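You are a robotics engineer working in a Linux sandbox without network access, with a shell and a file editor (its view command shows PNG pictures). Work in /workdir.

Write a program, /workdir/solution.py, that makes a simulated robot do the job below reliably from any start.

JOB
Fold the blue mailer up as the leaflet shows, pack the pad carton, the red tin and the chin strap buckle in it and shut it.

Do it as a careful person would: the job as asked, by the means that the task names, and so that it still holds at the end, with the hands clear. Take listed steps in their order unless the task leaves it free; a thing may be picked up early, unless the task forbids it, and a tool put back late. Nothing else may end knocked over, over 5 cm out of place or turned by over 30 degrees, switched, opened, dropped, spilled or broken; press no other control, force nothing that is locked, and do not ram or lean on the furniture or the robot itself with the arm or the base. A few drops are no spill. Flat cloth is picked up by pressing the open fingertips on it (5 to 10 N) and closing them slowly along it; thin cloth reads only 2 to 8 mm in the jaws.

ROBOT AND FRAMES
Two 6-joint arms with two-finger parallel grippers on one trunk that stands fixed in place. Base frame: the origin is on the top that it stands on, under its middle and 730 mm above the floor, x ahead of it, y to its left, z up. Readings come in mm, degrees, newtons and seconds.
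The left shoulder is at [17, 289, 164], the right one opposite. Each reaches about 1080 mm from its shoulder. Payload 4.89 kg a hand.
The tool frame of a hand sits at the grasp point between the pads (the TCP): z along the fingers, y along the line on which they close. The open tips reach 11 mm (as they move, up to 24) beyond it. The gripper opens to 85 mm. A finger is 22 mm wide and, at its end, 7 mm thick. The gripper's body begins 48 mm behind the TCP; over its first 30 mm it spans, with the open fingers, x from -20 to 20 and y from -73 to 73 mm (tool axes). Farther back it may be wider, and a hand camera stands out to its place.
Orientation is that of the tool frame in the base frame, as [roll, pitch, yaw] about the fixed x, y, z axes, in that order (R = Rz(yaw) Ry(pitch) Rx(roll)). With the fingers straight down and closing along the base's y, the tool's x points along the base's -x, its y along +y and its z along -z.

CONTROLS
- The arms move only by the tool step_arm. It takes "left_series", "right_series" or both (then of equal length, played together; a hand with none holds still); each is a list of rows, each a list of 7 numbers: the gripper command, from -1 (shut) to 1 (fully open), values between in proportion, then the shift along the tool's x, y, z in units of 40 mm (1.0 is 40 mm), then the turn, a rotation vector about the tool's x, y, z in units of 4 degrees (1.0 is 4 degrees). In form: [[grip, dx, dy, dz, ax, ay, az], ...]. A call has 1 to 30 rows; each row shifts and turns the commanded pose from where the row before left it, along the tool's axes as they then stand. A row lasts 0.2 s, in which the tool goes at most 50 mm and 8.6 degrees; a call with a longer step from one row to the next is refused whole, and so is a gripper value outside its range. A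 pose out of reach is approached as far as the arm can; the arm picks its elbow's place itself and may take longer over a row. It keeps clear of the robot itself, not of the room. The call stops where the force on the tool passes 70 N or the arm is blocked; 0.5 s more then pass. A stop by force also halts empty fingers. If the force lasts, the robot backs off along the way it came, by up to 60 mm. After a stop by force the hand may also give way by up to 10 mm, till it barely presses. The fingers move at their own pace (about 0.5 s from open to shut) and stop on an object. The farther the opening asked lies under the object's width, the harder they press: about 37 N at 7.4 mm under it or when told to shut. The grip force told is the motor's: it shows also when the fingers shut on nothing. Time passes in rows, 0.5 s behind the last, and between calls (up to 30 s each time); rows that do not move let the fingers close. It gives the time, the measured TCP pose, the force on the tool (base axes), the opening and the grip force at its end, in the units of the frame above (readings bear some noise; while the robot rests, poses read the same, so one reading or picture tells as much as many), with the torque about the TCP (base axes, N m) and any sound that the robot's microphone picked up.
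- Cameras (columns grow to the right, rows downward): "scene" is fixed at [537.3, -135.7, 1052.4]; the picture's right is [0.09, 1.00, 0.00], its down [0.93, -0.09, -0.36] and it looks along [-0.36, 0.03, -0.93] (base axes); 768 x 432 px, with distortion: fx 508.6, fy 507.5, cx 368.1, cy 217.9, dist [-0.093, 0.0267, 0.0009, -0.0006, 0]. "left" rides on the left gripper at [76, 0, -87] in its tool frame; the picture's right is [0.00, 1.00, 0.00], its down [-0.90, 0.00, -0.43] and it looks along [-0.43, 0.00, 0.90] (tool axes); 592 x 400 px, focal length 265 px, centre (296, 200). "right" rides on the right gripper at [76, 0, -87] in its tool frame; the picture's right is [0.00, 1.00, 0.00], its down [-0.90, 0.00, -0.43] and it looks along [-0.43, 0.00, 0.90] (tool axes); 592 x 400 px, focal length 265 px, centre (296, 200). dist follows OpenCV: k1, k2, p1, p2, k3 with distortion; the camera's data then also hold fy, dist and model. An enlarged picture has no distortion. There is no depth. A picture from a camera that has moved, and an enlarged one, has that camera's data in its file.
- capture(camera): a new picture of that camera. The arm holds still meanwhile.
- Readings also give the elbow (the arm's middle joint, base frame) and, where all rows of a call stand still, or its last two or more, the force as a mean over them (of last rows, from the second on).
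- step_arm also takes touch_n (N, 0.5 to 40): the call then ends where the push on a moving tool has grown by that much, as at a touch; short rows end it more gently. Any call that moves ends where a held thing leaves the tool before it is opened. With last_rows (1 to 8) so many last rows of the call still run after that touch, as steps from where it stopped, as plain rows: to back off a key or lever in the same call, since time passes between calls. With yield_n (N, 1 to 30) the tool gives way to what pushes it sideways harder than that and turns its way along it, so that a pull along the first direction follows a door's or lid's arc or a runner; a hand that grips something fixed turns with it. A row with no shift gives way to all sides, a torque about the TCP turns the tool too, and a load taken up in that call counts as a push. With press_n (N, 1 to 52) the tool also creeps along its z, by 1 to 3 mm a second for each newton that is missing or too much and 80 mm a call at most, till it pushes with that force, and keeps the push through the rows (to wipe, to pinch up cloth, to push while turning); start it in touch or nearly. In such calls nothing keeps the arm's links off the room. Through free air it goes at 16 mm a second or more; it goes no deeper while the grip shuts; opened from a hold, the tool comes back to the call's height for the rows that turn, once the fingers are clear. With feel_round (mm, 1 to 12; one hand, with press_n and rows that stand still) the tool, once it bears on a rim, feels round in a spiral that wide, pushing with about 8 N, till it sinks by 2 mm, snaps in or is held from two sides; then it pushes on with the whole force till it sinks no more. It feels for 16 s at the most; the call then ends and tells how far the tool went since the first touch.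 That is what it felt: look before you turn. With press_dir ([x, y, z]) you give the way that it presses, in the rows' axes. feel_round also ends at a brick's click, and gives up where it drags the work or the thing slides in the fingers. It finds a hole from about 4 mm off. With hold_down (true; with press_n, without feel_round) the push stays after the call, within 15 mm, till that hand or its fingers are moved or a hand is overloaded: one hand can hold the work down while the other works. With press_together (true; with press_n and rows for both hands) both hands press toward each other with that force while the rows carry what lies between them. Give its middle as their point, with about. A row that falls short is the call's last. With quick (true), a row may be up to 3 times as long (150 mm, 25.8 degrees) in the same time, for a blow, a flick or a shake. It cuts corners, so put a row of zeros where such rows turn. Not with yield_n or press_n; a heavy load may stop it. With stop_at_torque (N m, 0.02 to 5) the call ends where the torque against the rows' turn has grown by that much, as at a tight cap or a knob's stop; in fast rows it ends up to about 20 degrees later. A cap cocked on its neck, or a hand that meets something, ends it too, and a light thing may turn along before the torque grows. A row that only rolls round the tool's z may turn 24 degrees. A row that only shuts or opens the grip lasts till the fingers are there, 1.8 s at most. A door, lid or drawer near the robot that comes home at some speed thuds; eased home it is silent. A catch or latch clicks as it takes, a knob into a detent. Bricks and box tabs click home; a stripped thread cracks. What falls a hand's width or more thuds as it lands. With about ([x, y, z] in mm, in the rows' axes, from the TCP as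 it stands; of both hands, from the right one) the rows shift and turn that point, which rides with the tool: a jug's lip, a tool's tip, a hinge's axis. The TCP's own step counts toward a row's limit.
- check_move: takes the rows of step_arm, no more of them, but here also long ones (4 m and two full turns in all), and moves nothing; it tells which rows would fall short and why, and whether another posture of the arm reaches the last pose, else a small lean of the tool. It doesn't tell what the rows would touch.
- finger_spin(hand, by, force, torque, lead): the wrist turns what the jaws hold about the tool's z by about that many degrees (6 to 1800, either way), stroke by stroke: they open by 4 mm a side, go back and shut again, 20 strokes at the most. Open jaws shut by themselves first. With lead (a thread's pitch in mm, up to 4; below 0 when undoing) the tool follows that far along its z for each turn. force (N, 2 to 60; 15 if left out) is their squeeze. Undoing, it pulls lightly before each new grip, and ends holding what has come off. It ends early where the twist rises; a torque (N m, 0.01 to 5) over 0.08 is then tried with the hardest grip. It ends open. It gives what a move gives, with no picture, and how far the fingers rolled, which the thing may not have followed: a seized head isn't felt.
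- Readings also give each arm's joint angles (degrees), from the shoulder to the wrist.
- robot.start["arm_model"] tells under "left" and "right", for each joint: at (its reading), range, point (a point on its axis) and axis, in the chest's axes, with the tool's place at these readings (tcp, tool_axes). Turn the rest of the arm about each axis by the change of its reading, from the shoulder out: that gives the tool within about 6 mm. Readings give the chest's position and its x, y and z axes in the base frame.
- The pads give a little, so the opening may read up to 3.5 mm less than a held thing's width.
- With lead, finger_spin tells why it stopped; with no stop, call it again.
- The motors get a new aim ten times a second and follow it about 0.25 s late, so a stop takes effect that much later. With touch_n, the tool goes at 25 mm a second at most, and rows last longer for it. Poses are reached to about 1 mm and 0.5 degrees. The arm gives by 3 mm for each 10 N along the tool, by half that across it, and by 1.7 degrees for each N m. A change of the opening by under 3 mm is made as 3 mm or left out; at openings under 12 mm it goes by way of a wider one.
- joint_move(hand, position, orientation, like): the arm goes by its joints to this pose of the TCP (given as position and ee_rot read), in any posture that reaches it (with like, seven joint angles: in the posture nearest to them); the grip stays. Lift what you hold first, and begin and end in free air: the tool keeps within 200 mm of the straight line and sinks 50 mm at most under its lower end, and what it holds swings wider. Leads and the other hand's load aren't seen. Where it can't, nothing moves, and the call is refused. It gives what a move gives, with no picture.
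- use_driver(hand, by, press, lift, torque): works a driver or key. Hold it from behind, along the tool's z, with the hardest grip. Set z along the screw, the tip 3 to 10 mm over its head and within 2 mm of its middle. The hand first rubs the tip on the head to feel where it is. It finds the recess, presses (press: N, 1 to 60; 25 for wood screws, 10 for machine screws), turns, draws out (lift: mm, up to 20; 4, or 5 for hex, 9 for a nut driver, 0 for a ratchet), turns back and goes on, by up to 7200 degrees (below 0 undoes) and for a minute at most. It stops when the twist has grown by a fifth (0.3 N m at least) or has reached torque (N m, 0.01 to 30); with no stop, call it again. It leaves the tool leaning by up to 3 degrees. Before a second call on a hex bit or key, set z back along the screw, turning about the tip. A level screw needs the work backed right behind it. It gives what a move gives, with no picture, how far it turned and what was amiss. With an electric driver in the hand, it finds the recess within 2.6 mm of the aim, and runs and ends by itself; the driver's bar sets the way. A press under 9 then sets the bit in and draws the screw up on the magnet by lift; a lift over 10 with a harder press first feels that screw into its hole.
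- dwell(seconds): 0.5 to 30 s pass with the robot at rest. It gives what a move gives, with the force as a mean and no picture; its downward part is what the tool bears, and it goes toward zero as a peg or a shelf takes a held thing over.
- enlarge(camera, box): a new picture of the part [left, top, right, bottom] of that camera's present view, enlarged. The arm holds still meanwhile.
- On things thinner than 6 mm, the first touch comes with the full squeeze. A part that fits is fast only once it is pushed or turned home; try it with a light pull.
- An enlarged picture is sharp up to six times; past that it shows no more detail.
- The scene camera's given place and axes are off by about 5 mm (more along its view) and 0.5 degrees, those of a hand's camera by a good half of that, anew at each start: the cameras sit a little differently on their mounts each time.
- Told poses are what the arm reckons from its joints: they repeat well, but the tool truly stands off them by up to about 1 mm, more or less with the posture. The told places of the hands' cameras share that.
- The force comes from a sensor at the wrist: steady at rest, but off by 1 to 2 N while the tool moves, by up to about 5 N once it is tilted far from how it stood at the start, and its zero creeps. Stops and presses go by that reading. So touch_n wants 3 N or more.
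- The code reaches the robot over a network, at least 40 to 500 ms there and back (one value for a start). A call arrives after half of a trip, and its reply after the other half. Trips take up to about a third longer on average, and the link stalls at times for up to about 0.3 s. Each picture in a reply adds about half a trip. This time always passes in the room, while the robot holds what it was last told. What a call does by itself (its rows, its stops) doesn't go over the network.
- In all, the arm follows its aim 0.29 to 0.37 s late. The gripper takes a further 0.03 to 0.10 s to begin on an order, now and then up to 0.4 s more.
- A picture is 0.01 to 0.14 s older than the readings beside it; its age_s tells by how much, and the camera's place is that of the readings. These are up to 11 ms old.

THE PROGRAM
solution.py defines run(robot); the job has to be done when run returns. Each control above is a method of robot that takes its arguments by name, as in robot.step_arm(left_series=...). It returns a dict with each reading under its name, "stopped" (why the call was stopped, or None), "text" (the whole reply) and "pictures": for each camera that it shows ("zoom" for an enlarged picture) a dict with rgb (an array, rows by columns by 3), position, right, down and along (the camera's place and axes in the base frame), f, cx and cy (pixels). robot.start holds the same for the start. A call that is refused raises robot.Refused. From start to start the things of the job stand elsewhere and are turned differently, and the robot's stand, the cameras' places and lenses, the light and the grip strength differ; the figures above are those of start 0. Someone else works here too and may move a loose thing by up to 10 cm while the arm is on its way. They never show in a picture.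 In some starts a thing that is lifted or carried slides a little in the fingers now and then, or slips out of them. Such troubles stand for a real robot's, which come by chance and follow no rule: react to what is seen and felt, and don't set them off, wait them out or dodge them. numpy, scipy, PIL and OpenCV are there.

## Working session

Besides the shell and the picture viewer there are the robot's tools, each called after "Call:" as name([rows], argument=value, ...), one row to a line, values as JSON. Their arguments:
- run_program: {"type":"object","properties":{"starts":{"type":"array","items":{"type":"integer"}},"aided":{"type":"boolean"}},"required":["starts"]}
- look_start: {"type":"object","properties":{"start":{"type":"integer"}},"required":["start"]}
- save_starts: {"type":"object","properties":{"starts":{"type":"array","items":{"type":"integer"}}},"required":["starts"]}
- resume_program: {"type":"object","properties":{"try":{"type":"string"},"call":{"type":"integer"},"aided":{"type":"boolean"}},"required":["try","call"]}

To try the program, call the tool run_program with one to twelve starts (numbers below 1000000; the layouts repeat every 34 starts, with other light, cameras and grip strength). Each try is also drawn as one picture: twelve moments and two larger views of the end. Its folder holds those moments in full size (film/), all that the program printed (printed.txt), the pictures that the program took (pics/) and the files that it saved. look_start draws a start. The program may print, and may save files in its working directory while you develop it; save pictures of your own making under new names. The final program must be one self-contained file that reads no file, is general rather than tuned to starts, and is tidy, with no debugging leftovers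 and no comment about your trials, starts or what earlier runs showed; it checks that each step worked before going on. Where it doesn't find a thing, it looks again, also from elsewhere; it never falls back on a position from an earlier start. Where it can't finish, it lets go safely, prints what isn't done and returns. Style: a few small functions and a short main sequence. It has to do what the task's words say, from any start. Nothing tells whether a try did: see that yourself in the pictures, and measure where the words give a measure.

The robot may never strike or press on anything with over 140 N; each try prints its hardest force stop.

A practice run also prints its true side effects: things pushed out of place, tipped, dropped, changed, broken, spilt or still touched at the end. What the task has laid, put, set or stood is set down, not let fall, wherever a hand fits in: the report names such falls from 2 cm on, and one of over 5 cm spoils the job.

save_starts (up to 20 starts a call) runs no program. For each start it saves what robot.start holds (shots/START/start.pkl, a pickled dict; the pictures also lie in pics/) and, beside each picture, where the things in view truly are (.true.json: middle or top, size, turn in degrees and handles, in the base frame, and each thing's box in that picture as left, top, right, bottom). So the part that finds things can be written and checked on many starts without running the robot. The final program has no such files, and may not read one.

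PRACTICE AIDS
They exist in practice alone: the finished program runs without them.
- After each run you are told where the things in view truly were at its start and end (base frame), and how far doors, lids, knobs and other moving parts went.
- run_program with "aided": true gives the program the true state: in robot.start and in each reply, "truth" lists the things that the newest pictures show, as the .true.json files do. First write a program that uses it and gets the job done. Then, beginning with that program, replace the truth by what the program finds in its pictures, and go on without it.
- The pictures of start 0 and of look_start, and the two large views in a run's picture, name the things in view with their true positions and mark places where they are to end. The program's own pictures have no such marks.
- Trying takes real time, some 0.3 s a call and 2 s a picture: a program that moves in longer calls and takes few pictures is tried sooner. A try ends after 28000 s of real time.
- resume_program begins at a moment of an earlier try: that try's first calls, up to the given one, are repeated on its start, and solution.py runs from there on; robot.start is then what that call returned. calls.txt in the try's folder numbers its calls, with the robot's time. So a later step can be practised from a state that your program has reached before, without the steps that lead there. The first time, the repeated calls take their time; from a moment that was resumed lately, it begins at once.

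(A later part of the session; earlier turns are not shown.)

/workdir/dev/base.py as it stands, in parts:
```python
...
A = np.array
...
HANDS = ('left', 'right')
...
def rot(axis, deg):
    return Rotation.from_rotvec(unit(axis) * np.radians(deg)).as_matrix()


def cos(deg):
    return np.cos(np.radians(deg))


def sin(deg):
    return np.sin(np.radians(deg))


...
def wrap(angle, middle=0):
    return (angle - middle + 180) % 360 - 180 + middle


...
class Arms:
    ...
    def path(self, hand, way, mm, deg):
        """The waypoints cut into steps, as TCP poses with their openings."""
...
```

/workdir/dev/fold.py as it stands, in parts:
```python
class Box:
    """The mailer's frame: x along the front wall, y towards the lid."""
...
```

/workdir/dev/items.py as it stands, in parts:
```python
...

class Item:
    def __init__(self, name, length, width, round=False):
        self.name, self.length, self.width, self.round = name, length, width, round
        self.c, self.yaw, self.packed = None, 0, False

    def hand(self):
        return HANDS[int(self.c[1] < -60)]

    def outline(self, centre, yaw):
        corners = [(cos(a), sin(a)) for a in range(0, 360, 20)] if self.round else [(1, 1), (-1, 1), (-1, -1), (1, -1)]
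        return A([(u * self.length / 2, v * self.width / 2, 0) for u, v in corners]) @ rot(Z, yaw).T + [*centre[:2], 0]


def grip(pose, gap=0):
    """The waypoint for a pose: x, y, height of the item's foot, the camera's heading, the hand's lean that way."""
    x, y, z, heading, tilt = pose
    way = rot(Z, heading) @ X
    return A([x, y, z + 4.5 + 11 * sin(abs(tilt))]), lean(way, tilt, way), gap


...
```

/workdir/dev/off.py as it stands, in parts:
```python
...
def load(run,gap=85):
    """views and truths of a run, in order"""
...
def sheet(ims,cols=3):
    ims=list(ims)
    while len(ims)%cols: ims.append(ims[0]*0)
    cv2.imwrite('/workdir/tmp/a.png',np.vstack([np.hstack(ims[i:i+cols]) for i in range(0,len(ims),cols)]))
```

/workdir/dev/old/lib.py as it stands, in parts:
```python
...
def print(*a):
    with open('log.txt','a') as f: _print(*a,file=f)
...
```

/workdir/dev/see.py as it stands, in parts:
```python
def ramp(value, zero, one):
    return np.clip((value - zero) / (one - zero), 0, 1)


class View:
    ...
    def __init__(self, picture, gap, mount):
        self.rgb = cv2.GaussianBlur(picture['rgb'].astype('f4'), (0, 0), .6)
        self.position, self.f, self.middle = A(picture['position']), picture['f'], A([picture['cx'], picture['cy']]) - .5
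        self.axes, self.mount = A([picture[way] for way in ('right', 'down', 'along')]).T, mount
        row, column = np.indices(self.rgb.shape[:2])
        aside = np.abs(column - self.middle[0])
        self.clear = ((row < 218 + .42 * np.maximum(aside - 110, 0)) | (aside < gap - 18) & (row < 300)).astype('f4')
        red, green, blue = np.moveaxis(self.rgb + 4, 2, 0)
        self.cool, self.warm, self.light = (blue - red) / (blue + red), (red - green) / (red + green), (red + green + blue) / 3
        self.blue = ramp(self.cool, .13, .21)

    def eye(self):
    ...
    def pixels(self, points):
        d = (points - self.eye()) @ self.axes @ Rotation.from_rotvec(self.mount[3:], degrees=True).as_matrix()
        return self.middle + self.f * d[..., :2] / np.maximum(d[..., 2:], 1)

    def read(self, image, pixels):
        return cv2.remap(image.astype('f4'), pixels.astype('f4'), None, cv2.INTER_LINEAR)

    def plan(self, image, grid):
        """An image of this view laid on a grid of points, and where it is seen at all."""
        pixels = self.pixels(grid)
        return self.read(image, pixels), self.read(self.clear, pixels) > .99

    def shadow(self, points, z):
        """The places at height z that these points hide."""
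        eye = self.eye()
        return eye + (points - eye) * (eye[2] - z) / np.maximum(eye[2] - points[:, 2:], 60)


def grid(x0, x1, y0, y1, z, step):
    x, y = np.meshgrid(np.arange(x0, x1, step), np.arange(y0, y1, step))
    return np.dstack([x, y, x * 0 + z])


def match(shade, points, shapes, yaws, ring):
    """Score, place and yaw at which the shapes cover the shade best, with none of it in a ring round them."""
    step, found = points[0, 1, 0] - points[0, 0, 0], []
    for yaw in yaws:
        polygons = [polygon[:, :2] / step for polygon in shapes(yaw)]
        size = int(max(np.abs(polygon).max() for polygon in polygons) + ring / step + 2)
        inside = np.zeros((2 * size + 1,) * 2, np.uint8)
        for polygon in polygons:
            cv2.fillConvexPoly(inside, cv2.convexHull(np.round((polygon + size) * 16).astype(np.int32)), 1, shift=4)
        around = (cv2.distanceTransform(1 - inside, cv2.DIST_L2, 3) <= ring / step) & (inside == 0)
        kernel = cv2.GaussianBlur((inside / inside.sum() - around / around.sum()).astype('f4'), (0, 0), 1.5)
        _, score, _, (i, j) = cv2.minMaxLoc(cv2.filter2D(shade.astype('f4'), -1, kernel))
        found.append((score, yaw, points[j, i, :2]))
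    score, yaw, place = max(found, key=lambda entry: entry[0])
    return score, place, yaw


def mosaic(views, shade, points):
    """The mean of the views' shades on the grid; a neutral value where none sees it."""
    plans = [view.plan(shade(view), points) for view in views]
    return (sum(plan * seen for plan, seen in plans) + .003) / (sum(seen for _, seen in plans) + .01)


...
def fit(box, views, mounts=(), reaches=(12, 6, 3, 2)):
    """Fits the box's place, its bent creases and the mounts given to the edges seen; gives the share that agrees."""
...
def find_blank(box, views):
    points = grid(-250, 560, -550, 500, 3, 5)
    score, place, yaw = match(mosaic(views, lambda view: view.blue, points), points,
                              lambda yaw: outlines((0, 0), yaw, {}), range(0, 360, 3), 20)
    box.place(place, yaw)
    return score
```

```bash
cd /workdir && cat dev/e6.py dev/e7.py dev/e8.py dev/off.py tmp/v1.py dev/dry.py tmp/g3.py; cat dev/p.sh dev/tile.py; ls runs | tail -20; ls runs/041_start35 runs/041_start35/pics
```

```text
EDGE=350
def run(robot):
    robot=Spy(robot); arms=Arms(robot); box=Box((0,0),90); true_frame(arms,box)
    raise_front(arms,box,-1)
    stand_off(arms,box,1); true_frame(arms,box)
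    slide(arms,box,'right',(EDGE-80,-60),-72); true_frame(arms,box)
    raise_back(arms,box); true_frame(arms,box)
    fold_ears(arms,box,1)
    stand_off(arms,box,-1); true_frame(arms,box)
    fold_ears(arms,box,-1)
    for side in (-1,1):
        stand_off(arms,box,side); true_frame(arms,box)
        tilt_side(arms,box,side)
        if side<0: nudge_walls(arms,box,-1)
        true_frame(arms,box)
        raise_side(arms,box,side)
        roll_side(arms,box,side)
        press_ridge(arms,box,side)
        let_go(arms,box.hand(-side))
    log('real',time.time()-robot.t0)
def run(robot):
    robot=Spy(robot); arms=Arms(robot); box=Box((260,-62),-90)
    arms.gap={'left':0,'right':0}; arms.pressed={'left'}
    shut_lid(arms,box,1)
    stand_off(arms,box,-1); stand_off(arms,box,1); arms.wait(5)
    snap(arms,box)
def tell(arms,item):
    t=arms.robot.T.get(item.name)
    if t: item.c,item.yaw=A(t['centre'][:2]),t['yaw']
    return bool(t)
def spot(arms,hand,item):
    picture(arms,hand); return tell(arms,item)
def search(arms,box,item): pass
def run(robot):
    robot=Spy(robot); arms=Arms(robot); box=Box((0,0),90)
    survey(arms); true_frame(arms,box)
    v=robot.T.get('vice screw bar'); box.edge=v['centre'][0]-30 if v else 350
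    items=[Item('pad carton',80,48),Item('red tin',44,44,True),Item('chin strap buckle',67,37)]
    items=[i for i in items if tell(arms,i)]; log('items',len(items),box.edge)
    c0=box.c[:2]; c1=A([box.edge-80,-60])
    shapes=[s for t in np.linspace(0,1,6) for s in outlines(c0+t*(c1-c0),box.yaw,{})]+[s for y in np.arange(box.yaw,-73,-5) for s in outlines(c1,y,{'front':85})]
    try:
        for i in items:
            O=[o for o in items if o is not i]
            shift(arms,box,i,take(arms,box,i,O),O,shapes)
        for h in HANDS: stand_off(arms,box,1 if box.hand(1)==h else -1)
        arms.go('left',box.at([90,-30,240],tool(-Z,-Y),85),box.at([90,-30,240],tool(-Z,-Y),85)); picture(arms,'left'); true_frame(arms,box)
        hold(arms,box,'left',35,15,lean(.4*Y+X,18,X),newtons=20); show(arms,box,'held')
        arms.go('right',box.at([-90,-30,240],tool(-Z,-Y),85),box.at([-90,-30,240],tool(-Z,-Y),85)); picture(arms,'right')
        leave(arms,'left',40*Z)
    except Failed as e: log('FAILED',e)
    log('real',time.time()-robot.t0,arms.now['t'])
"""offline helpers: from off import *"""
import sys,json,glob,os,time
exec(''.join(open(f'/workdir/dev/{f}.py').read() for f in('base','model','see','items','fold','lid')))
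np.set_printoptions(suppress=True,precision=2,linewidth=200)
def load(run,gap=85):
    """views and truths of a run, in order"""
    run=glob.glob(f'/workdir/runs/{run}*')[0]; M={h:np.zeros(6) for h in HANDS}; V=[]
    TT=[json.loads(l) for l in open(run+'/truth.txt')] if os.path.exists(run+'/truth.txt') else []
    fs=[f for f in sorted(glob.glob(run+'/pics/*.png'),key=lambda f:int(os.path.basename(f).split('_')[0])) if '000_' not in f and('left' in f or 'right' in f)]
    for i,f in enumerate(fs):
        p=json.load(open(f[:-4]+'.json')); p['rgb']=cv2.imread(f)[:,:,::-1]; h='left' if 'left' in f else 'right'
        v=View(p,gap,M[h]); v.file=f; v.hand=h; v.T={t['name']:t for t in TT[i][1]} if len(TT)==len(fs) else {}; V.append(v)
    return V,M
def draw(view,box,s=1):
    im=cv2.resize(cv2.imread(view.file),None,fx=s,fy=s,interpolation=cv2.INTER_CUBIC)
    n,flat,px,out=visible_rim(view,box.c,box.yaw,box.angles); o=rim_offsets(view,px,out,3)
    for p,d in zip(px,o): cv2.circle(im,np.round(((p+.5)*s-.5)*16).astype(int).tolist(),int(16*1.2),(0,0,255) if not np.isfinite(d) else (0,255,0) if abs(d)<1.2 else (0,255,255),-1,cv2.LINE_AA,4)
    cv2.putText(im,os.path.basename(view.file)[:-4],(3,16),0,.55,(0,0,255),2)
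    return im
def sheet(ims,cols=3):
    ims=list(ims)
    while len(ims)%cols: ims.append(ims[0]*0)
    cv2.imwrite('/workdir/tmp/a.png',np.vstack([np.hstack(ims[i:i+cols]) for i in range(0,len(ims),cols)]))
import sys; sys.path[:0]=['/workdir/dev']
from off import *
for n in(35,41,46,39,53,65):
    V,M=load(f'041_start{n}'); t=time.time(); box=Box(); s=find_blank(box,V[:8]); m=V[0].T.get('blue mailer') or V[1].T['blue mailer']
    print(n,round(s,2),box.c[:2],box.yaw,'true',m['centre'],m['yaw'],f'{time.time()-t:.1f}s')
    q=fit(box,V[:8],list(M.values()),(12,8,5,3,2)); print('  ',round(q,2),box.c[:2],round(box.yaw,2),M,f'{time.time()-t:.1f}s')
    if n==46: sheet([draw(v,box) for v in V[:8]])
"""kinematic dry run: python3 dev/dry.py start [start...]"""
import sys,pickle,json,os,importlib,traceback,numpy as np
sys.path[:0]=['/workdir','/workdir/dev']; os.chdir('/workdir/tmp')
from kin import *
from scipy.spatial.transform import Rotation as Rot
E=float(os.environ.get('EDGE',350))
LIM=A([[-170,170],[-95,112],[2,164],[-66,273],[-170,170],[-175,175]])
class Fake:
    class Refused(Exception): pass
    def __init__(s,n):
        s.start=pickle.load(open(f'/workdir/shots/{n}/start.pkl','rb')); s.start['truth']=[t for c in('left','right','scene') for t in json.load(open(f'/workdir/shots/{n}/pics/000_{c}.true.json'))['things']]
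        s.P={h:(A(s.start[h+'_position'],float),Rot.from_euler('xyz',s.start[h+'_ee_rot'],degrees=True).as_matrix()) for h in('left','right')}
        s.g={h:85 for h in s.P}; s.t=0; s.n=0; s.bad={}; s.q={}
        x=380; s.vice=[(A([x-85,428,216.]),A([x+85,428,216.]),10),(A([x,420,216.]),A([x,500,216.]),20),(A([x-50,510,240.]),A([x+50,510,240.]),35),(A([x-110,500,150.]),A([x+400,500,150.]),25)]
        s.vice=[(a+[E-350,dy,0],b+[E-350,dy,0],r) for a,b,r in s.vice for dy in(0,-50)]
    def reply(s):
        r={'t':s.t,'stopped':None,'text':'','pictures':s.start['pictures']}; s.n+=1
        for h,(p,R) in s.P.items(): r.update({h+'_position':p,h+'_ee_rot':Rot.from_matrix(R).as_euler('xyz',degrees=True),h+'_finger_gap':s.g[h],h+'_contact_force':[0,0,0],h+'_finger_force':0})
        return r
    def warn(s,k,v):
        st=[f for f in traceback.extract_stack() if f.filename.endswith('solution.py') and f.name not in('f','move','go','press')]
        key=('>'.join(f'{f.name}:{f.lineno}' for f in st[:3]),k)
        s.bad[key]=min(v,s.bad.get(key,1e9))
    def check(s):
        C={}
        for h,(p,R) in s.P.items():
            o=ik(h,p,R)
            if o is None: s.warn(h+' unreachable',-1); continue
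            q,c=o; m=np.minimum(q-LIM[:,0],LIM[:,1]-q); m[4]=min(m[4],q[4]-12,168-q[4])
            if h in s.q and abs(q-s.q[h]).max()>40: s.warn(h+' jump',-abs(q-s.q[h]).max())
            s.q[h]=q
            if m.min()<5: s.warn(f'{h} q{m.argmin()+1}',m.min())
            hc=handcaps(p,R); C[h]=c+hc
            d=clear(c[:3],c[5:]+hc)
            if d[0]<35: s.warn(f'{h} self {d[1:]}',d[0])
            d=clear(C[h][2:],s.vice)
            if d[0]<25: s.warn(f'{h} vice {d[1:]}',d[0])
            bx=min(min(a[0],b[0])-r for a,b,r in C[h])
            if bx<E-640: s.warn(f'{h} back',bx-(E-700))
            d=clear(C[h][2:],POLE)
            if d[0]<25: s.warn(f'{h} pole {d[1:]}',d[0])
        if len(C)==2:
            d=clear(C['left'][2:],C['right'][2:])
            if d[0]<25: s.warn(f'arms {d[1:]}',d[0])
    def step_arm(s,left_series=None,right_series=None,**kw):
        S={h:v for h,v in(('left',left_series),('right',right_series)) if v}; n=max(map(len,S.values())); assert n<=30
        for i in range(n):
            for h,rows in S.items():
                r=A(rows[i]); p,R=s.P[h]
                if np.linalg.norm(r[1:4])*40>50 or np.linalg.norm(r[4:])*4>8.6: s.warn('row too long',-1)
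                s.P[h]=p+R@r[1:4]*40,R@Rot.from_rotvec(r[4:]*4,degrees=True).as_matrix(); s.g[h]=(r[0]+1)*42.5; s.g[h]+=8*(round(s.g[h]) in(39,35,28,71,58))
            if i%2==0 or i==n-1: s.check()
        s.t+=n*.2+.8; return s.reply()
    def dwell(s,seconds): s.t+=seconds+.3; return s.reply()
    def capture(s,**k): return s.reply()
    enlarge=capture
if __name__=='__main__':
    import solution as S
    S.EDGE=E
    tf=S.true_frame if not os.environ.get("NOTF") else (lambda a,b:0)
    def true_frame(arms,box):
        if not hasattr(box,'seen'): tf(arms,box)
        box.seen=1
    S.true_frame=true_frame
    for n in map(int,sys.argv[1:]):
        f=Fake(n); S.run(f); print('start',n,'t',round(f.t),'calls',f.n)
        B={}
        for (w,k),v in f.bad.items():
            if v<B.get(k,(1e9,))[0]: B[k]=(v,w)
        for k,(v,w) in B.items(): print('  ',k,round(v),w)
import sys,time; sys.path[:0]=['/workdir/dev','/workdir/tmp']
from g1 import layouts
exec(''.join(open(f'/workdir/dev/{f}.py').read() for f in('base','model','items')))
np.set_printoptions(suppress=True,precision=0)
rng=np.random.default_rng(int(sys.argv[1])); J=float(sys.argv[2])
E400={2,4,8,10,13,14,16,19,23,25,28,32,33}
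for n,T in layouts().items():
    edge=400 if n in E400 else 350
    m=T['blue mailer']; c0=A(m['centre'][:2]); c1=A([edge-80,-60])
    far=free_floor([s for t in np.linspace(0,1,6) for s in outlines(c0+t*(c1-c0),m['yaw'],{})]+[s for y in np.arange(m['yaw'],-73,-5) for s in outlines(c1,y,{'front':85})])
    now=free_floor(outlines(c0,m['yaw'],{}))
    far2=free_floor([Item('',330,260).outline(c1,-72)])
    I=[]
    for k,sz in(('pad carton',(80,48)),('red tin',(44,44,True)),('chin strap buckle',(67,37))):
        if k in T:
            i=Item(k,*sz)
            for _ in range(99):
                i.c=A(T[k]['centre'][:2])+rng.uniform(-J,J,2); i.yaw=T[k]['yaw']+rng.uniform(-J,J); o=i.outline(i.c,i.yaw)
                if now(o)>5 and o[:,0].max()<edge and all(np.hypot(*(j.c-i.c))>66 for j in I) and np.hypot(*(i.c-SHOULDER[i.hand()][:2]))>127 and i.c[0]>0 and np.hypot(*i.c)>110: break
            I.append(i)
    s=f'{n:2d}'; t0=time.time(); worst=99; cnt=0
    try:
      for k,i in enumerate(I+I):
        packing=k>=len(I); O=I[k-len(I)+1:] if packing else [o for o in I if o is not i]
        for _ in range(3):
            if not packing and far(i.outline(i.c,i.yaw))>=10: break
            pose,w,to=choose_hold(i,O,far2 if packing else far,edge,packing); r=access(i.hand(),edge,pose); cnt+=1
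            if to is None: break
            r=min(r,way_slack(i.hand(),edge,pose+LIFT,to+LIFT)); worst=min(worst,r)
            s+=f" | {'WR'[packing]}{i.name[-3:]} r{r:.0f} {pose} w{w} >{to}"
            i.c=to[:2]; i.yaw+=to[3]-pose[3]
        else: worst=-50
    except Failed as e: s+=f' {e} {i.c} {i.yaw:.0f}'; worst=-99
    print(s+f' {time.time()-t0:.1f}s' if worst<5 or time.time()-t0>8 else f'{n}:{cnt}',end='\n' if worst<5 or time.time()-t0>8 else ' ')
#!/bin/bash
d=${2:-$(ls -dt /workdir/runs/*/ | head -1)}; cat $(find $d -name log.txt) | sed -E 's/ (l|r)[ITOW]=-?1\b//g; s/ tilt 0//; s/ g0\.0//g; s/\.0( |\])/\1/g; s/ (l|r)(BE|FE|O)=(89|90)//g; s/ (l|r)(I|T)=(8[6-9]|9[0-4])//g' | cut -c1-${1:-220}; basename $d; date
import cv2,glob,numpy as np,sys,os
# tile.py run [first last cols width]
run=sys.argv[1]
if run=='last': run=sorted(glob.glob('/workdir/runs/*'),key=os.path.getmtime)[-1]
elif not run.startswith('/'): run=sorted(glob.glob(f'/workdir/runs/{run}*'))[0]
f=[x for x in sorted(glob.glob(run+'/pics/*.png')) if not os.path.basename(x).startswith('000')]
a=int(sys.argv[2]) if len(sys.argv)>2 else 0; b=int(sys.argv[3]) if len(sys.argv)>3 else 99
cols=int(sys.argv[4]) if len(sys.argv)>4 else 3; w=int(sys.argv[5]) if len(sys.argv)>5 else 600
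n=len(f); f=f[a:b]; h=int(w*.62); ims=[]
for x in f:
    im=cv2.imread(x); s=min(w/im.shape[1],h/im.shape[0]); im=cv2.resize(im,None,fx=s,fy=s,interpolation=cv2.INTER_AREA if s<1 else cv2.INTER_CUBIC)
    o=np.zeros((h,w,3),np.uint8); o[:im.shape[0],:im.shape[1]]=im[:h,:w]; cv2.putText(o,os.path.basename(x)[:-4],(3,16),0,.55,(0,0,255),2); ims.append(o)
while len(ims)%cols: ims.append(np.zeros((h,w,3),np.uint8))
cv2.imwrite('/workdir/tmp/a.png',np.vstack([np.hstack(ims[i:i+cols]) for i in range(0,len(ims),cols)])); print(run,n)
028_start0
029_start0
030_start0
031_start0
032_start0
033_start0
034_start0
035_start0
036_start0
037_start0
038_start0
039_start0
040_start0
041_start35
041_start39
041_start41
041_start46
041_start53
041_start65
042_start0
runs/041_start35:
calls.txt
film
film.png
log.txt
pics
printed.txt
solution.py
truth.txt

runs/041_start35/pics:
000_left.json
000_left.png
000_right.json
000_right.png
000_scene.json
000_scene.png
004_left.json
004_left.png
006_left.json
006_left.png
009_left.json
009_left.png
011_left.json
011_left.png
014_right.json
014_right.png
016_right.json
016_right.png
019_right.json
019_right.png
021_right.json
021_right.png
027_right.json
027_right.png
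039_right.json
039_right.png
048_left.json
048_left.png
059_left.json
059_left.png
066_left.json
066_left.png
077_left.json
077_left.png
084_left.json
084_left.png
090_right.json
090_right.png
```

```bash
cd /workdir && python3 - <<'E'
import json,collections
C=collections.defaultdict(list)
for n in range(34):
    seen={}
    for c in('left','right','scene'):
        for t in json.load(open(f'shots/{n}/pics/000_{c}.true.json'))['things']: seen[t['name']]=t
    for k,t in seen.items(): C[k].append(t)
import numpy as np
for k,v in C.items():
    if k.startswith('blue mailer '): continue
    c=np.array([t['centre'] for t in v]); print(k,len(v),c.min(0),c.max(0),v[0].get('size'))
E
python3 dev/tile.py 041_start35 0 16 4 450
```

```text
blue mailer 34 [ 161. -208.    2.] [302.  57.   2.] [186.0, 113.0, 3.0]
pad carton 34 [  -5. -511.    9.] [ 329. -234.    9.] [80.0, 48.0, 17.0]
red tin 31 [41. 88.  9.] [330. 347.   9.] [44.0, 44.0, 17.0]
chin strap buckle 33 [ 2. 91.  8.] [332. 378.   8.] [67.0, 37.0, 16.0]
vice screw bar 25 [380. 378. 216.] [430. 528. 216.] None
vice jaw 20 [380. 453. 240.] [430. 603. 240.] None
sanding block 9 [710. 628. 185.] [760. 728. 185.] [110.0, 62.0, 30.0]
left finishing bench drawer 4 [671. 746.  48.] [721. 796.  48.] None
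masking tape 1 [665. 888. 183.] [665. 888. 183.] [112.0, 112.0, 25.0]
paint brush 1 [920. 808. 177.] [920. 808. 177.] [176.0, 41.0, 13.0]
/workdir/runs/041_start35 16
```

View /workdir/tmp/a.png

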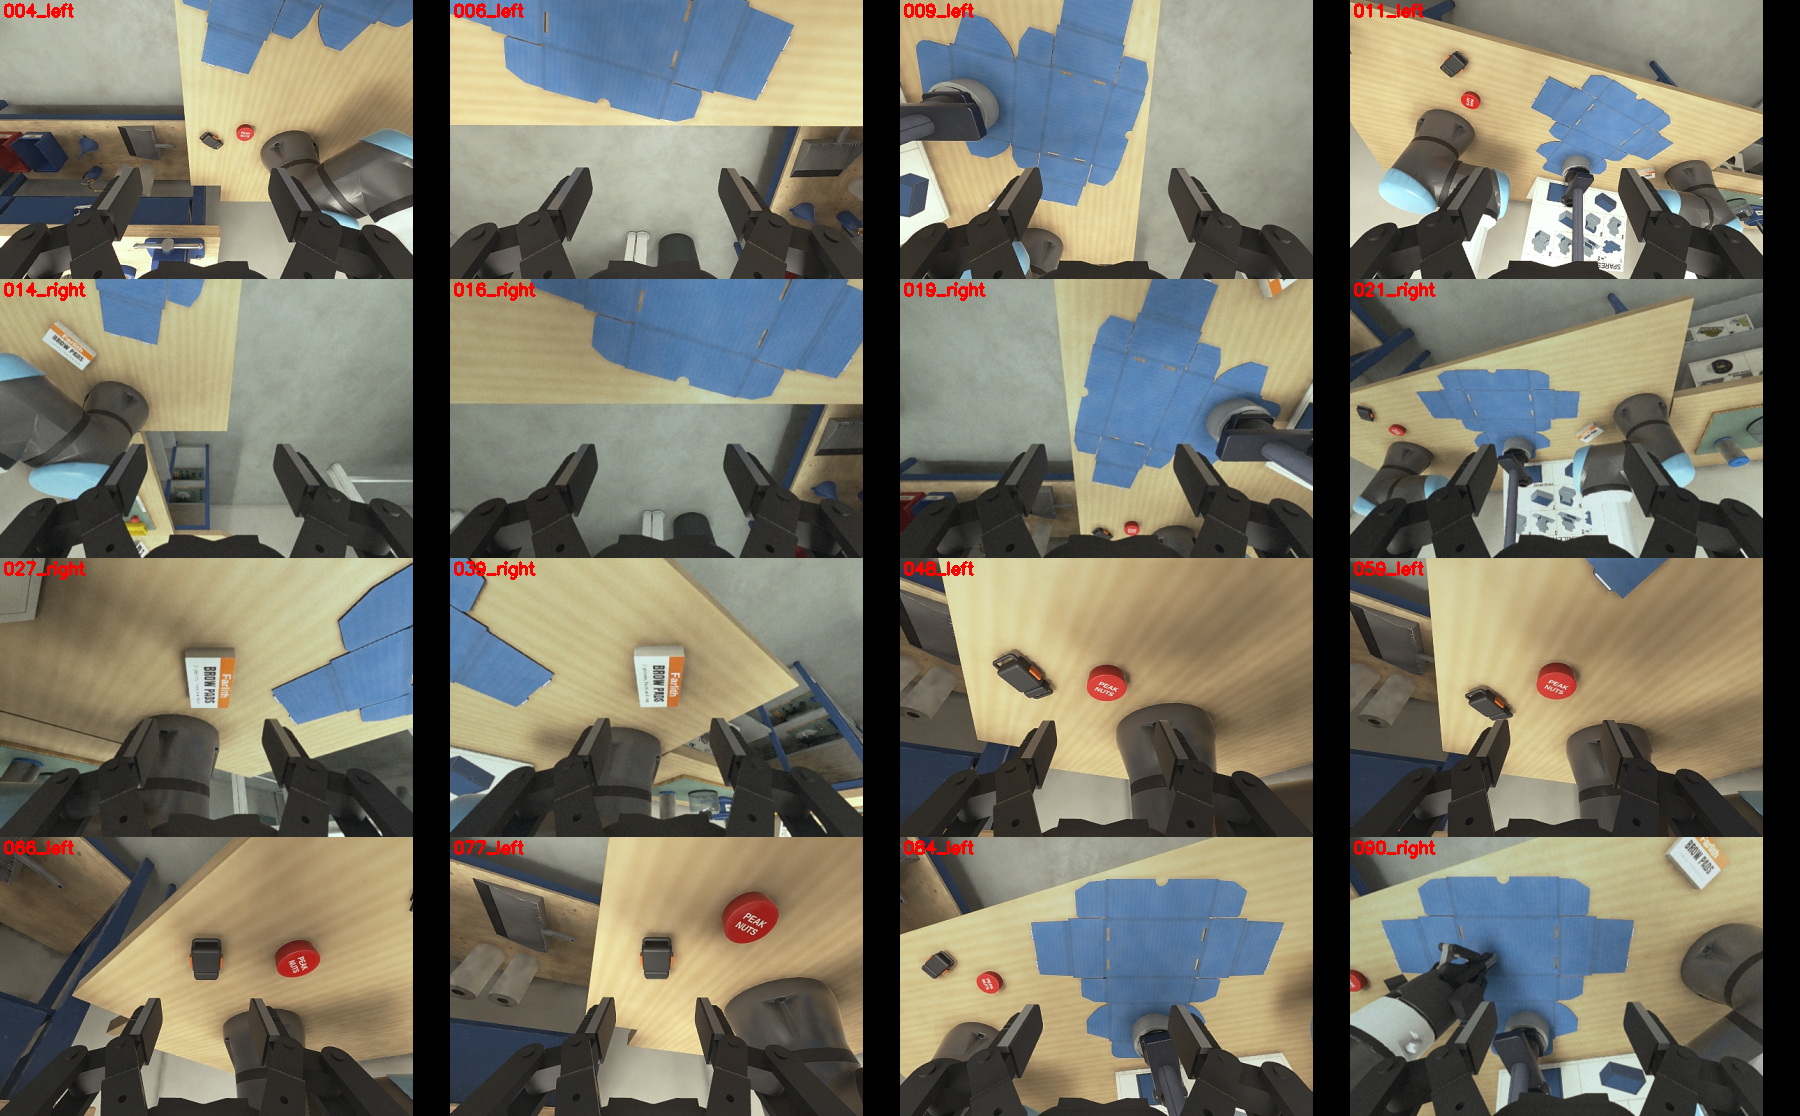

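```bash
cd /workdir && cat > tmp/v2.py <<'E'
import sys; sys.path[:0]=['/workdir/dev']
from off import *
ims=[]
for n in(35,41,46,39,53,65):
    V,M=load(f'041_start{n}'); box=Box(); find_blank(box,V[:8]); fit(box,V[:8],list(M.values()),(12,8,5,3,2))
    for name in('pad carton','chin strap buckle','red tin'):
        vs=[v for v in V if name in v.T]
        vs=sorted(vs,key=lambda v:np.linalg.norm(v.eye()-v.T[name]['centre']))
        vs=[v for v in vs if v.read(v.clear,v.pixels(A([[v.T[name]['centre']]],float)))[0,0]>.9]
        for v in (vs[0],vs[-1]):
            t=v.T[name]; g=grid(-55,55,-40,40,16,.5)@rot(Z,t['yaw']).T+[*t['centre'][:2],0]
            im=np.ascontiguousarray(v.plan(v.rgb,g)[0][...,::-1]).astype('u1')
            L,W=t['size'][:2]; cv2.rectangle(im,(int(110-L),int(80-W)),(int(110+L),int(80+W)),(0,255,0),1); ims.append(im)
sheet(ims,6)
E
python3 tmp/v2.py
```

```text
(no output)
```

View /workdir/tmp/a.png

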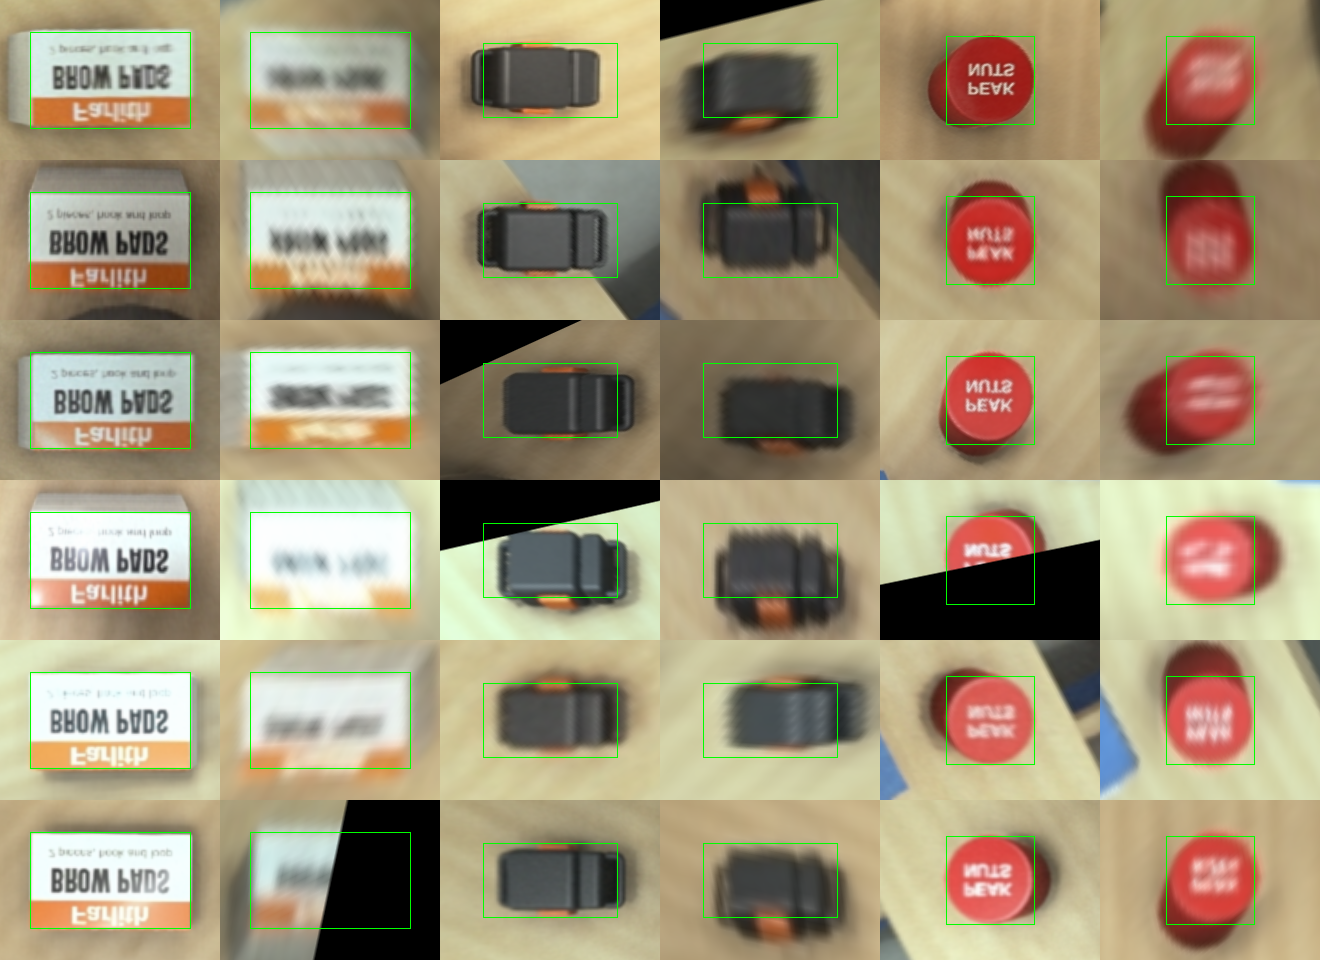

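```bash
cd /workdir && python3 - <<'E'
import re
s=open('dev/see.py').read()
s=s.replace("""        self.cool, self.warm, self.light = (blue - red) / (blue + red), (red - green) / (red + green), (red + green + blue) / 3
        self.blue = ramp(self.cool, .13, .21)
""","""        self.cool, warm, light = (blue - red) / (blue + red), (red - green) / (red + green), red + green + blue
        wood = ((self.cool < -.04) & (self.cool > -.33) & (light > 120)).astype('f4') + 1e-3
        local = lambda image: cv2.blur(image * wood, (151, 151)) / cv2.blur(wood, (151, 151))
        tint, light, yellow = self.cool - local(self.cool), light / local(light), (green - blue) / (green + blue)
        self.blue = ramp(self.cool, .13, .21)
        self.red = ramp(warm, .17, .25) * ramp(yellow / np.maximum(warm, .1), .5, .3)
        self.orange = ramp(tint, -.08, -.16) * ramp(warm - local(warm), .04, .1) * (1 - self.red)
        self.white = np.maximum(self.orange, ramp(tint, .025, .06) * ramp(light, .45, .65) * (1 - self.blue))
        self.black = np.maximum(self.orange, ramp(tint, .02, .07) * ramp(light, .75, .55) * ramp(self.cool, .3, .2))
""")
s=s.replace("def match(shade, points, shapes, yaws, ring):","def match(shade, points, shapes, yaws, ring, weight=1):")
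s=s.replace("cv2.filter2D(shade.astype('f4'), -1, kernel))","cv2.filter2D(shade.astype('f4'), -1, kernel) * weight)")
s+='''

def find_edge(views):
    """The x of the table's far edge."""
    points = grid(280, 500, -400, 400, 0, 2)
    cool = mosaic(views, lambda view: np.minimum(view.cool, .08), points)
    return points[0, np.median(cool[:, 6:] - cool[:, :-6], 0).argmax() + 3, 0]
'''
open('dev/see.py','w').write(s)
s=open('dev/items.py').read()
a=s.index('class Item'); b=s.index('    def hand(self)')
s=s[:a]+'''class Item:
    """A thing to pack: its size, its colour as a whole and a colour that it shows somewhere."""

    def __init__(self, name, length, width, colour, mark):
        self.name, self.length, self.width, self.colour, self.mark = name, length, width, colour, mark
        self.round, self.c, self.yaw = length == width, None, 0

'''+s[b:]
a=s.index('def grip(')
s=s[:a]+'''def locate(view, item, area):
    """Score, place and yaw of an item's best match within an area of the table (x from, to, y from, to)."""
    shade = getattr(view, item.colour) * view.clear + 1 - view.clear
    points = grid(*area, 8, 4)
    marks, seen = view.plan(getattr(view, item.mark), points)
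    marked = ramp(cv2.blur(marks * seen, (15, 15)), 0, .008)
    _, place, yaw = match(view.plan(shade, points)[0] * seen + .5 * ~seen, points, lambda yaw: [item.outline((0, 0), yaw)],
                          range(0, 180, 180 if item.round else 15), 14, marked * seen)
    def silhouette(yaw):
        foot = item.outline(place, yaw)
        return [np.vstack([foot, view.shadow(foot + (11 if item.colour == 'black' else 17) * Z, 0)]) - [*place, 0]]
    points = grid(place[0] - 90, place[0] + 90, place[1] - 90, place[1] + 90, 0, 1)
    plan, seen = view.plan(shade, points)
    near = np.linalg.norm(points[..., :2] - place, axis=2) < 20
    score, place, yaw = match(plan * seen + .5 * ~seen, points, silhouette, [0] if item.round else yaw + np.arange(-20, 21, 2), 6, near)
    return score * marked[round((np.clip(place[1], area[2], area[3] - 4) - area[2]) / 4), round((np.clip(place[0], area[0], area[1] - 4) - area[0]) / 4)], place, yaw


'''+s[a:]
open('dev/items.py','w').write(s)
E
cat > tmp/v3.py <<'E'
import sys; sys.path[:0]=['/workdir/dev']
from off import *
I=[Item('pad carton',80,48,'white','orange'),Item('red tin',44,44,'red','red'),Item('chin strap buckle',67,37,'black','orange')]
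for r in sys.argv[1:]:
    V,M=load(r); box=Box(); find_blank(box,V[:8]); fit(box,V[:8],list(M.values()),(12,8,5,3,2)); e=find_edge(V[:8]); print(r,'edge',e); t0=time.time()
    for it in I:
        s=''
        for k,v in enumerate(V):
            sc,p,y=locate(v,it,(-60,e+20,-600,560))
            T=v.T.get(it.name) or ([w.T[it.name] for w in V[:k+1] if it.name in w.T] or [w.T[it.name] for w in V if it.name in w.T][:1])[-1]
            d=np.hypot(*(p-T['centre'][:2])); dy=0 if it.round else wrap(2*(y-T['yaw']))/2
            if k==8: s+=' ||'
            if sc>.25: s+=f' {k}:{sc:.2f}'+(f'({d:.0f},{dy:.0f})' if d<25 else f'!!{p}')
        print(' ',it.name[-6:],s)
    print('  ',round((time.time()-t0)/len(V),2))
E
python3 tmp/v3.py 041_start{35,41,46,39,53,65}
```

```text
041_start35 edge 352
  carton  3:0.35!![ 386 -239] 4:0.73(1,1) 7:0.63(4,2) || 8:0.76(1,1) 9:0.79(1,0) 11:0.29!![365 326] 15:0.64(2,-1)
  ed tin  0:0.65(3,0) 3:0.70(2,0) 7:0.57(6,0) || 10:0.75(1,0) 11:0.75(1,0) 12:0.77(0,0) 13:0.76(1,0) 14:0.69(3,0) 15:0.38(6,0)
  buckle  0:0.42(1,-9) 3:0.59(2,5) 7:0.52(1,-13) || 8:0.26!![  33 -260] 9:0.43!![ 321 -544] 10:0.55(2,-3) 11:0.29!![361 325] 12:0.66(1,-5) 13:0.64(1,4) 14:0.58(3,-8)
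   0.17
041_start41 edge 352
  carton  4:0.75(1,0) 7:0.69(2,0) || 8:0.79(1,1)
  ed tin  0:0.76(1,0) 3:0.74(3,0) 7:0.68(5,0) ||
  buckle  0:0.47(2,5) 1:0.58(1,7) 3:0.58(3,-9) 5:0.56(1,3) 6:0.30!![378 128] 7:0.41(10,-18) || 8:0.26!![ 104 -319]
   0.17
041_start46 edge 350
  carton  3:0.55(0,4) 4:0.78(1,0) 6:0.50(6,-3) 7:0.64(2,0) || 8:0.78(1,0) 9:0.75(1,2)
  ed tin  0:0.72(3,0) 1:0.44(4,0) 3:0.76(2,0) 7:0.74(5,0) || 10:0.76(2,0)
  buckle  0:0.60(2,-4) 3:0.54(6,4) || 8:0.30!![ 126 -255] 9:0.26!![ 256 -375] 10:0.61(2,-4)
   0.17
041_start39 edge 350
  carton  3:0.26(1,3) 4:0.77(1,0) 7:0.71(1,0) || 8:0.79(1,2)
  ed tin  0:0.67(2,0) 2:0.39(1,0) 3:0.64(2,0) ||
  buckle  0:0.54(5,4) 1:0.56(2,8) 3:0.54(1,6) 7:0.55(6,-14) ||
   0.17
041_start53 edge 398
  carton  3:0.75(6,-1) 4:0.73(2,0) 7:0.72(1,0) || 8:0.77(1,0)
  ed tin  0:0.60(1,0) 1:0.68(1,0) 3:0.72(1,0) 5:0.70(1,0) 7:0.67(1,0) ||
  buckle  0:0.51(3,-7) 3:0.57(1,9) 7:0.57(2,-7) || 8:0.26!![ 187 -359]
   0.17
041_start65 edge 398
  carton  2:0.25!![316 100] 3:0.41(20,-68) 4:0.63(3,2) 7:0.70(1,1) || 8:0.78(1,1) 9:0.80(0,1) 15:0.75(1,1)
  ed tin  1:0.66(2,0) 3:0.67(2,0) 5:0.74(2,0) 6:0.75(2,0) 7:0.71(4,0) || 10:0.38(1,0) 11:0.70(1,0) 14:0.66(4,0)
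  buckle  0:0.68(1,6) 2:0.66(1,-2) 3:0.54(2,-16) 6:0.27(6,5) 7:0.50(9,26) || 12:0.70(1,0) 13:0.70(1,0)
   0.16
```

```bash
cd /workdir && python3 - <<'E'
s=open('dev/items.py').read()
a=s.index('class Item'); b=s.index('def grip(')
s=s[:a]+'''class Item:
    """A thing to pack: its size, that of its plain body, its colour as a whole and one that it shows somewhere."""

    def __init__(self, name, length, width, body, colour, mark):
        self.name, self.length, self.width, self.body, self.colour, self.mark = name, length, width, body, colour, mark
        self.round, self.c, self.yaw = length == width, None, 0

    def hand(self):
        return HANDS[int(self.c[1] < -60)]

    def outline(self, centre, yaw, size=None):
        corners = [(cos(a), sin(a), 0) for a in range(0, 360, 20)] if self.round else [(1, 1, 0), (-1, 1, 0), (-1, -1, 0), (1, -1, 0)]
        return A(corners) * (size or (self.length, self.width, 0)) / 2 @ rot(Z, yaw).T + [*centre[:2], 0]


def locate(view, item, area):
    """Score, place and yaw of an item's best match within an area (x from, to, y from, to)."""
    def find(area, z, step, shape, yaws, ring):
        points = grid(area[0] - 72, area[1] + 72, area[2] - 72, area[3] + 72, z, step)
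        (shade, seen), (marks, _) = (view.plan(getattr(view, colour), points) for colour in (item.colour, item.mark))
        weight = ramp(cv2.blur(marks * seen, (60 // step,) * 2), 0, .008) * np.pad(seen[72 // step:-72 // step, 72 // step:-72 // step], 72 // step)
        return match(np.where(seen, shade, .5), points, lambda yaw: [shape(yaw)], [0] if item.round else yaws, ring, weight)
    def silhouette(yaw):
        foot = item.outline((x, y), yaw, item.body)
        return np.vstack([foot, view.shadow(foot + item.body[2] * Z, 0)]) - [x, y, 0]
    _, (x, y), yaw = find(area, 8, 4, lambda yaw: item.outline((0, 0), yaw), range(0, 180, 15), 14)
    return find((x - 16, x + 16, y - 16, y + 16), 0, 1, silhouette, yaw + np.arange(-20, 21, 1.5), 6)


'''+s[b:]
open('dev/items.py','w').write(s)
s=open('tmp/v3.py').read()
s=s.replace("Item('pad carton',80,48,'white','orange'),Item('red tin',44,44,'red','red'),Item('chin strap buckle',67,37,'black','orange')","Item('pad carton',80,48,(80,48,17),'white','orange'),Item('red tin',44,44,(44,44,17),'red','red'),Item('chin strap buckle',67,37,(62,30,13),'black','orange')")
open('tmp/v3.py','w').write(s)
E
python3 tmp/v3.py 041_start{35,41,46,39,53,65}
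```

```text
041_start35 edge 352
  carton  3:0.26!![ 377 -225] 4:0.73(1,2) 7:0.63(4,2) || 8:0.75(1,0) 9:0.79(1,0) 11:0.26!![368 334] 15:0.64(2,-1)
  ed tin  0:0.65(3,0) 3:0.70(2,0) 7:0.57(6,0) || 10:0.75(1,0) 11:0.75(1,0) 12:0.77(0,0) 13:0.76(1,0) 14:0.69(3,0) 15:0.38(6,0)
  buckle  0:0.48(1,0) 3:0.62(1,0) 7:0.58(0,-4) || 8:0.26!![  23 -260] 9:0.56!![ 318 -543] 10:0.61(2,4) 11:0.41(3,-6) 12:0.68(2,-2) 13:0.66(1,-2) 14:0.62(2,0)
   0.22
041_start41 edge 352
  carton  0:0.25!![367 125] 1:0.36!![368 164] 2:0.30!![367 126] 3:0.37(19,-89) 4:0.76(1,1) 7:0.70(2,1) || 8:0.79(1,1)
  ed tin  0:0.76(1,0) 3:0.74(3,0) 7:0.68(5,0) ||
  buckle  0:0.49(2,0) 1:0.63(1,-2) 3:0.63(1,-2) 4:0.35!![  98 -374] 5:0.64(1,-2) 6:0.50(2,-8) 7:0.48(6,2) || 8:0.27!![  95 -315]
   0.22
041_start46 edge 350
  carton  3:0.55(1,3) 4:0.78(1,2) 6:0.50(6,-3) 7:0.64(2,2) || 8:0.78(1,0) 9:0.75(1,2)
  ed tin  0:0.72(3,0) 1:0.44(4,0) 3:0.76(2,0) 7:0.74(5,0) || 10:0.76(2,0)
  buckle  0:0.62(2,2) 3:0.63(5,1) || 8:0.31!![ 135 -245] 9:0.28!![ 257 -375] 10:0.59(2,2)
   0.22
041_start39 edge 350
  carton  1:0.26!![383 -53] 2:0.39!![367 100] 3:0.35(21,26) 4:0.77(0,1) 7:0.71(1,1) || 8:0.79(1,1)
  ed tin  0:0.67(2,0) 2:0.39(1,0) 3:0.64(2,0) ||
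  buckle  0:0.63(5,1) 1:0.65(2,1) 3:0.63(0,2) 7:0.62(4,-12) || 8:0.26!![ 120 -282]
   0.2
041_start53 edge 398
  carton  3:0.55(12,11) 4:0.73(2,-1) 7:0.73(1,-1) || 8:0.77(1,-1)
  ed tin  0:0.60(1,0) 1:0.68(1,0) 3:0.72(1,0) 5:0.70(1,0) 7:0.67(1,0) ||
  buckle  0:0.57(3,2) 3:0.64(2,-1) 7:0.63(1,-1) || 8:0.26!![ 186 -360]
   0.22
041_start65 edge 398
  carton  2:0.28!![316 104] 3:0.41(19,-70) 4:0.63(3,1) 7:0.70(1,-0) || 8:0.79(0,-0) 9:0.80(0,1) 15:0.75(1,-0)
  ed tin  1:0.66(2,0) 3:0.67(2,0) 5:0.74(2,0) 6:0.75(2,0) 7:0.71(4,0) || 10:0.38(1,0) 11:0.70(1,0) 14:0.66(4,0)
  buckle  0:0.73(1,2) 2:0.70(1,-2) 3:0.63(1,-2) 6:0.30(4,6) 7:0.57(4,9) || 12:0.73(1,2) 13:0.73(1,0)
   0.22
```

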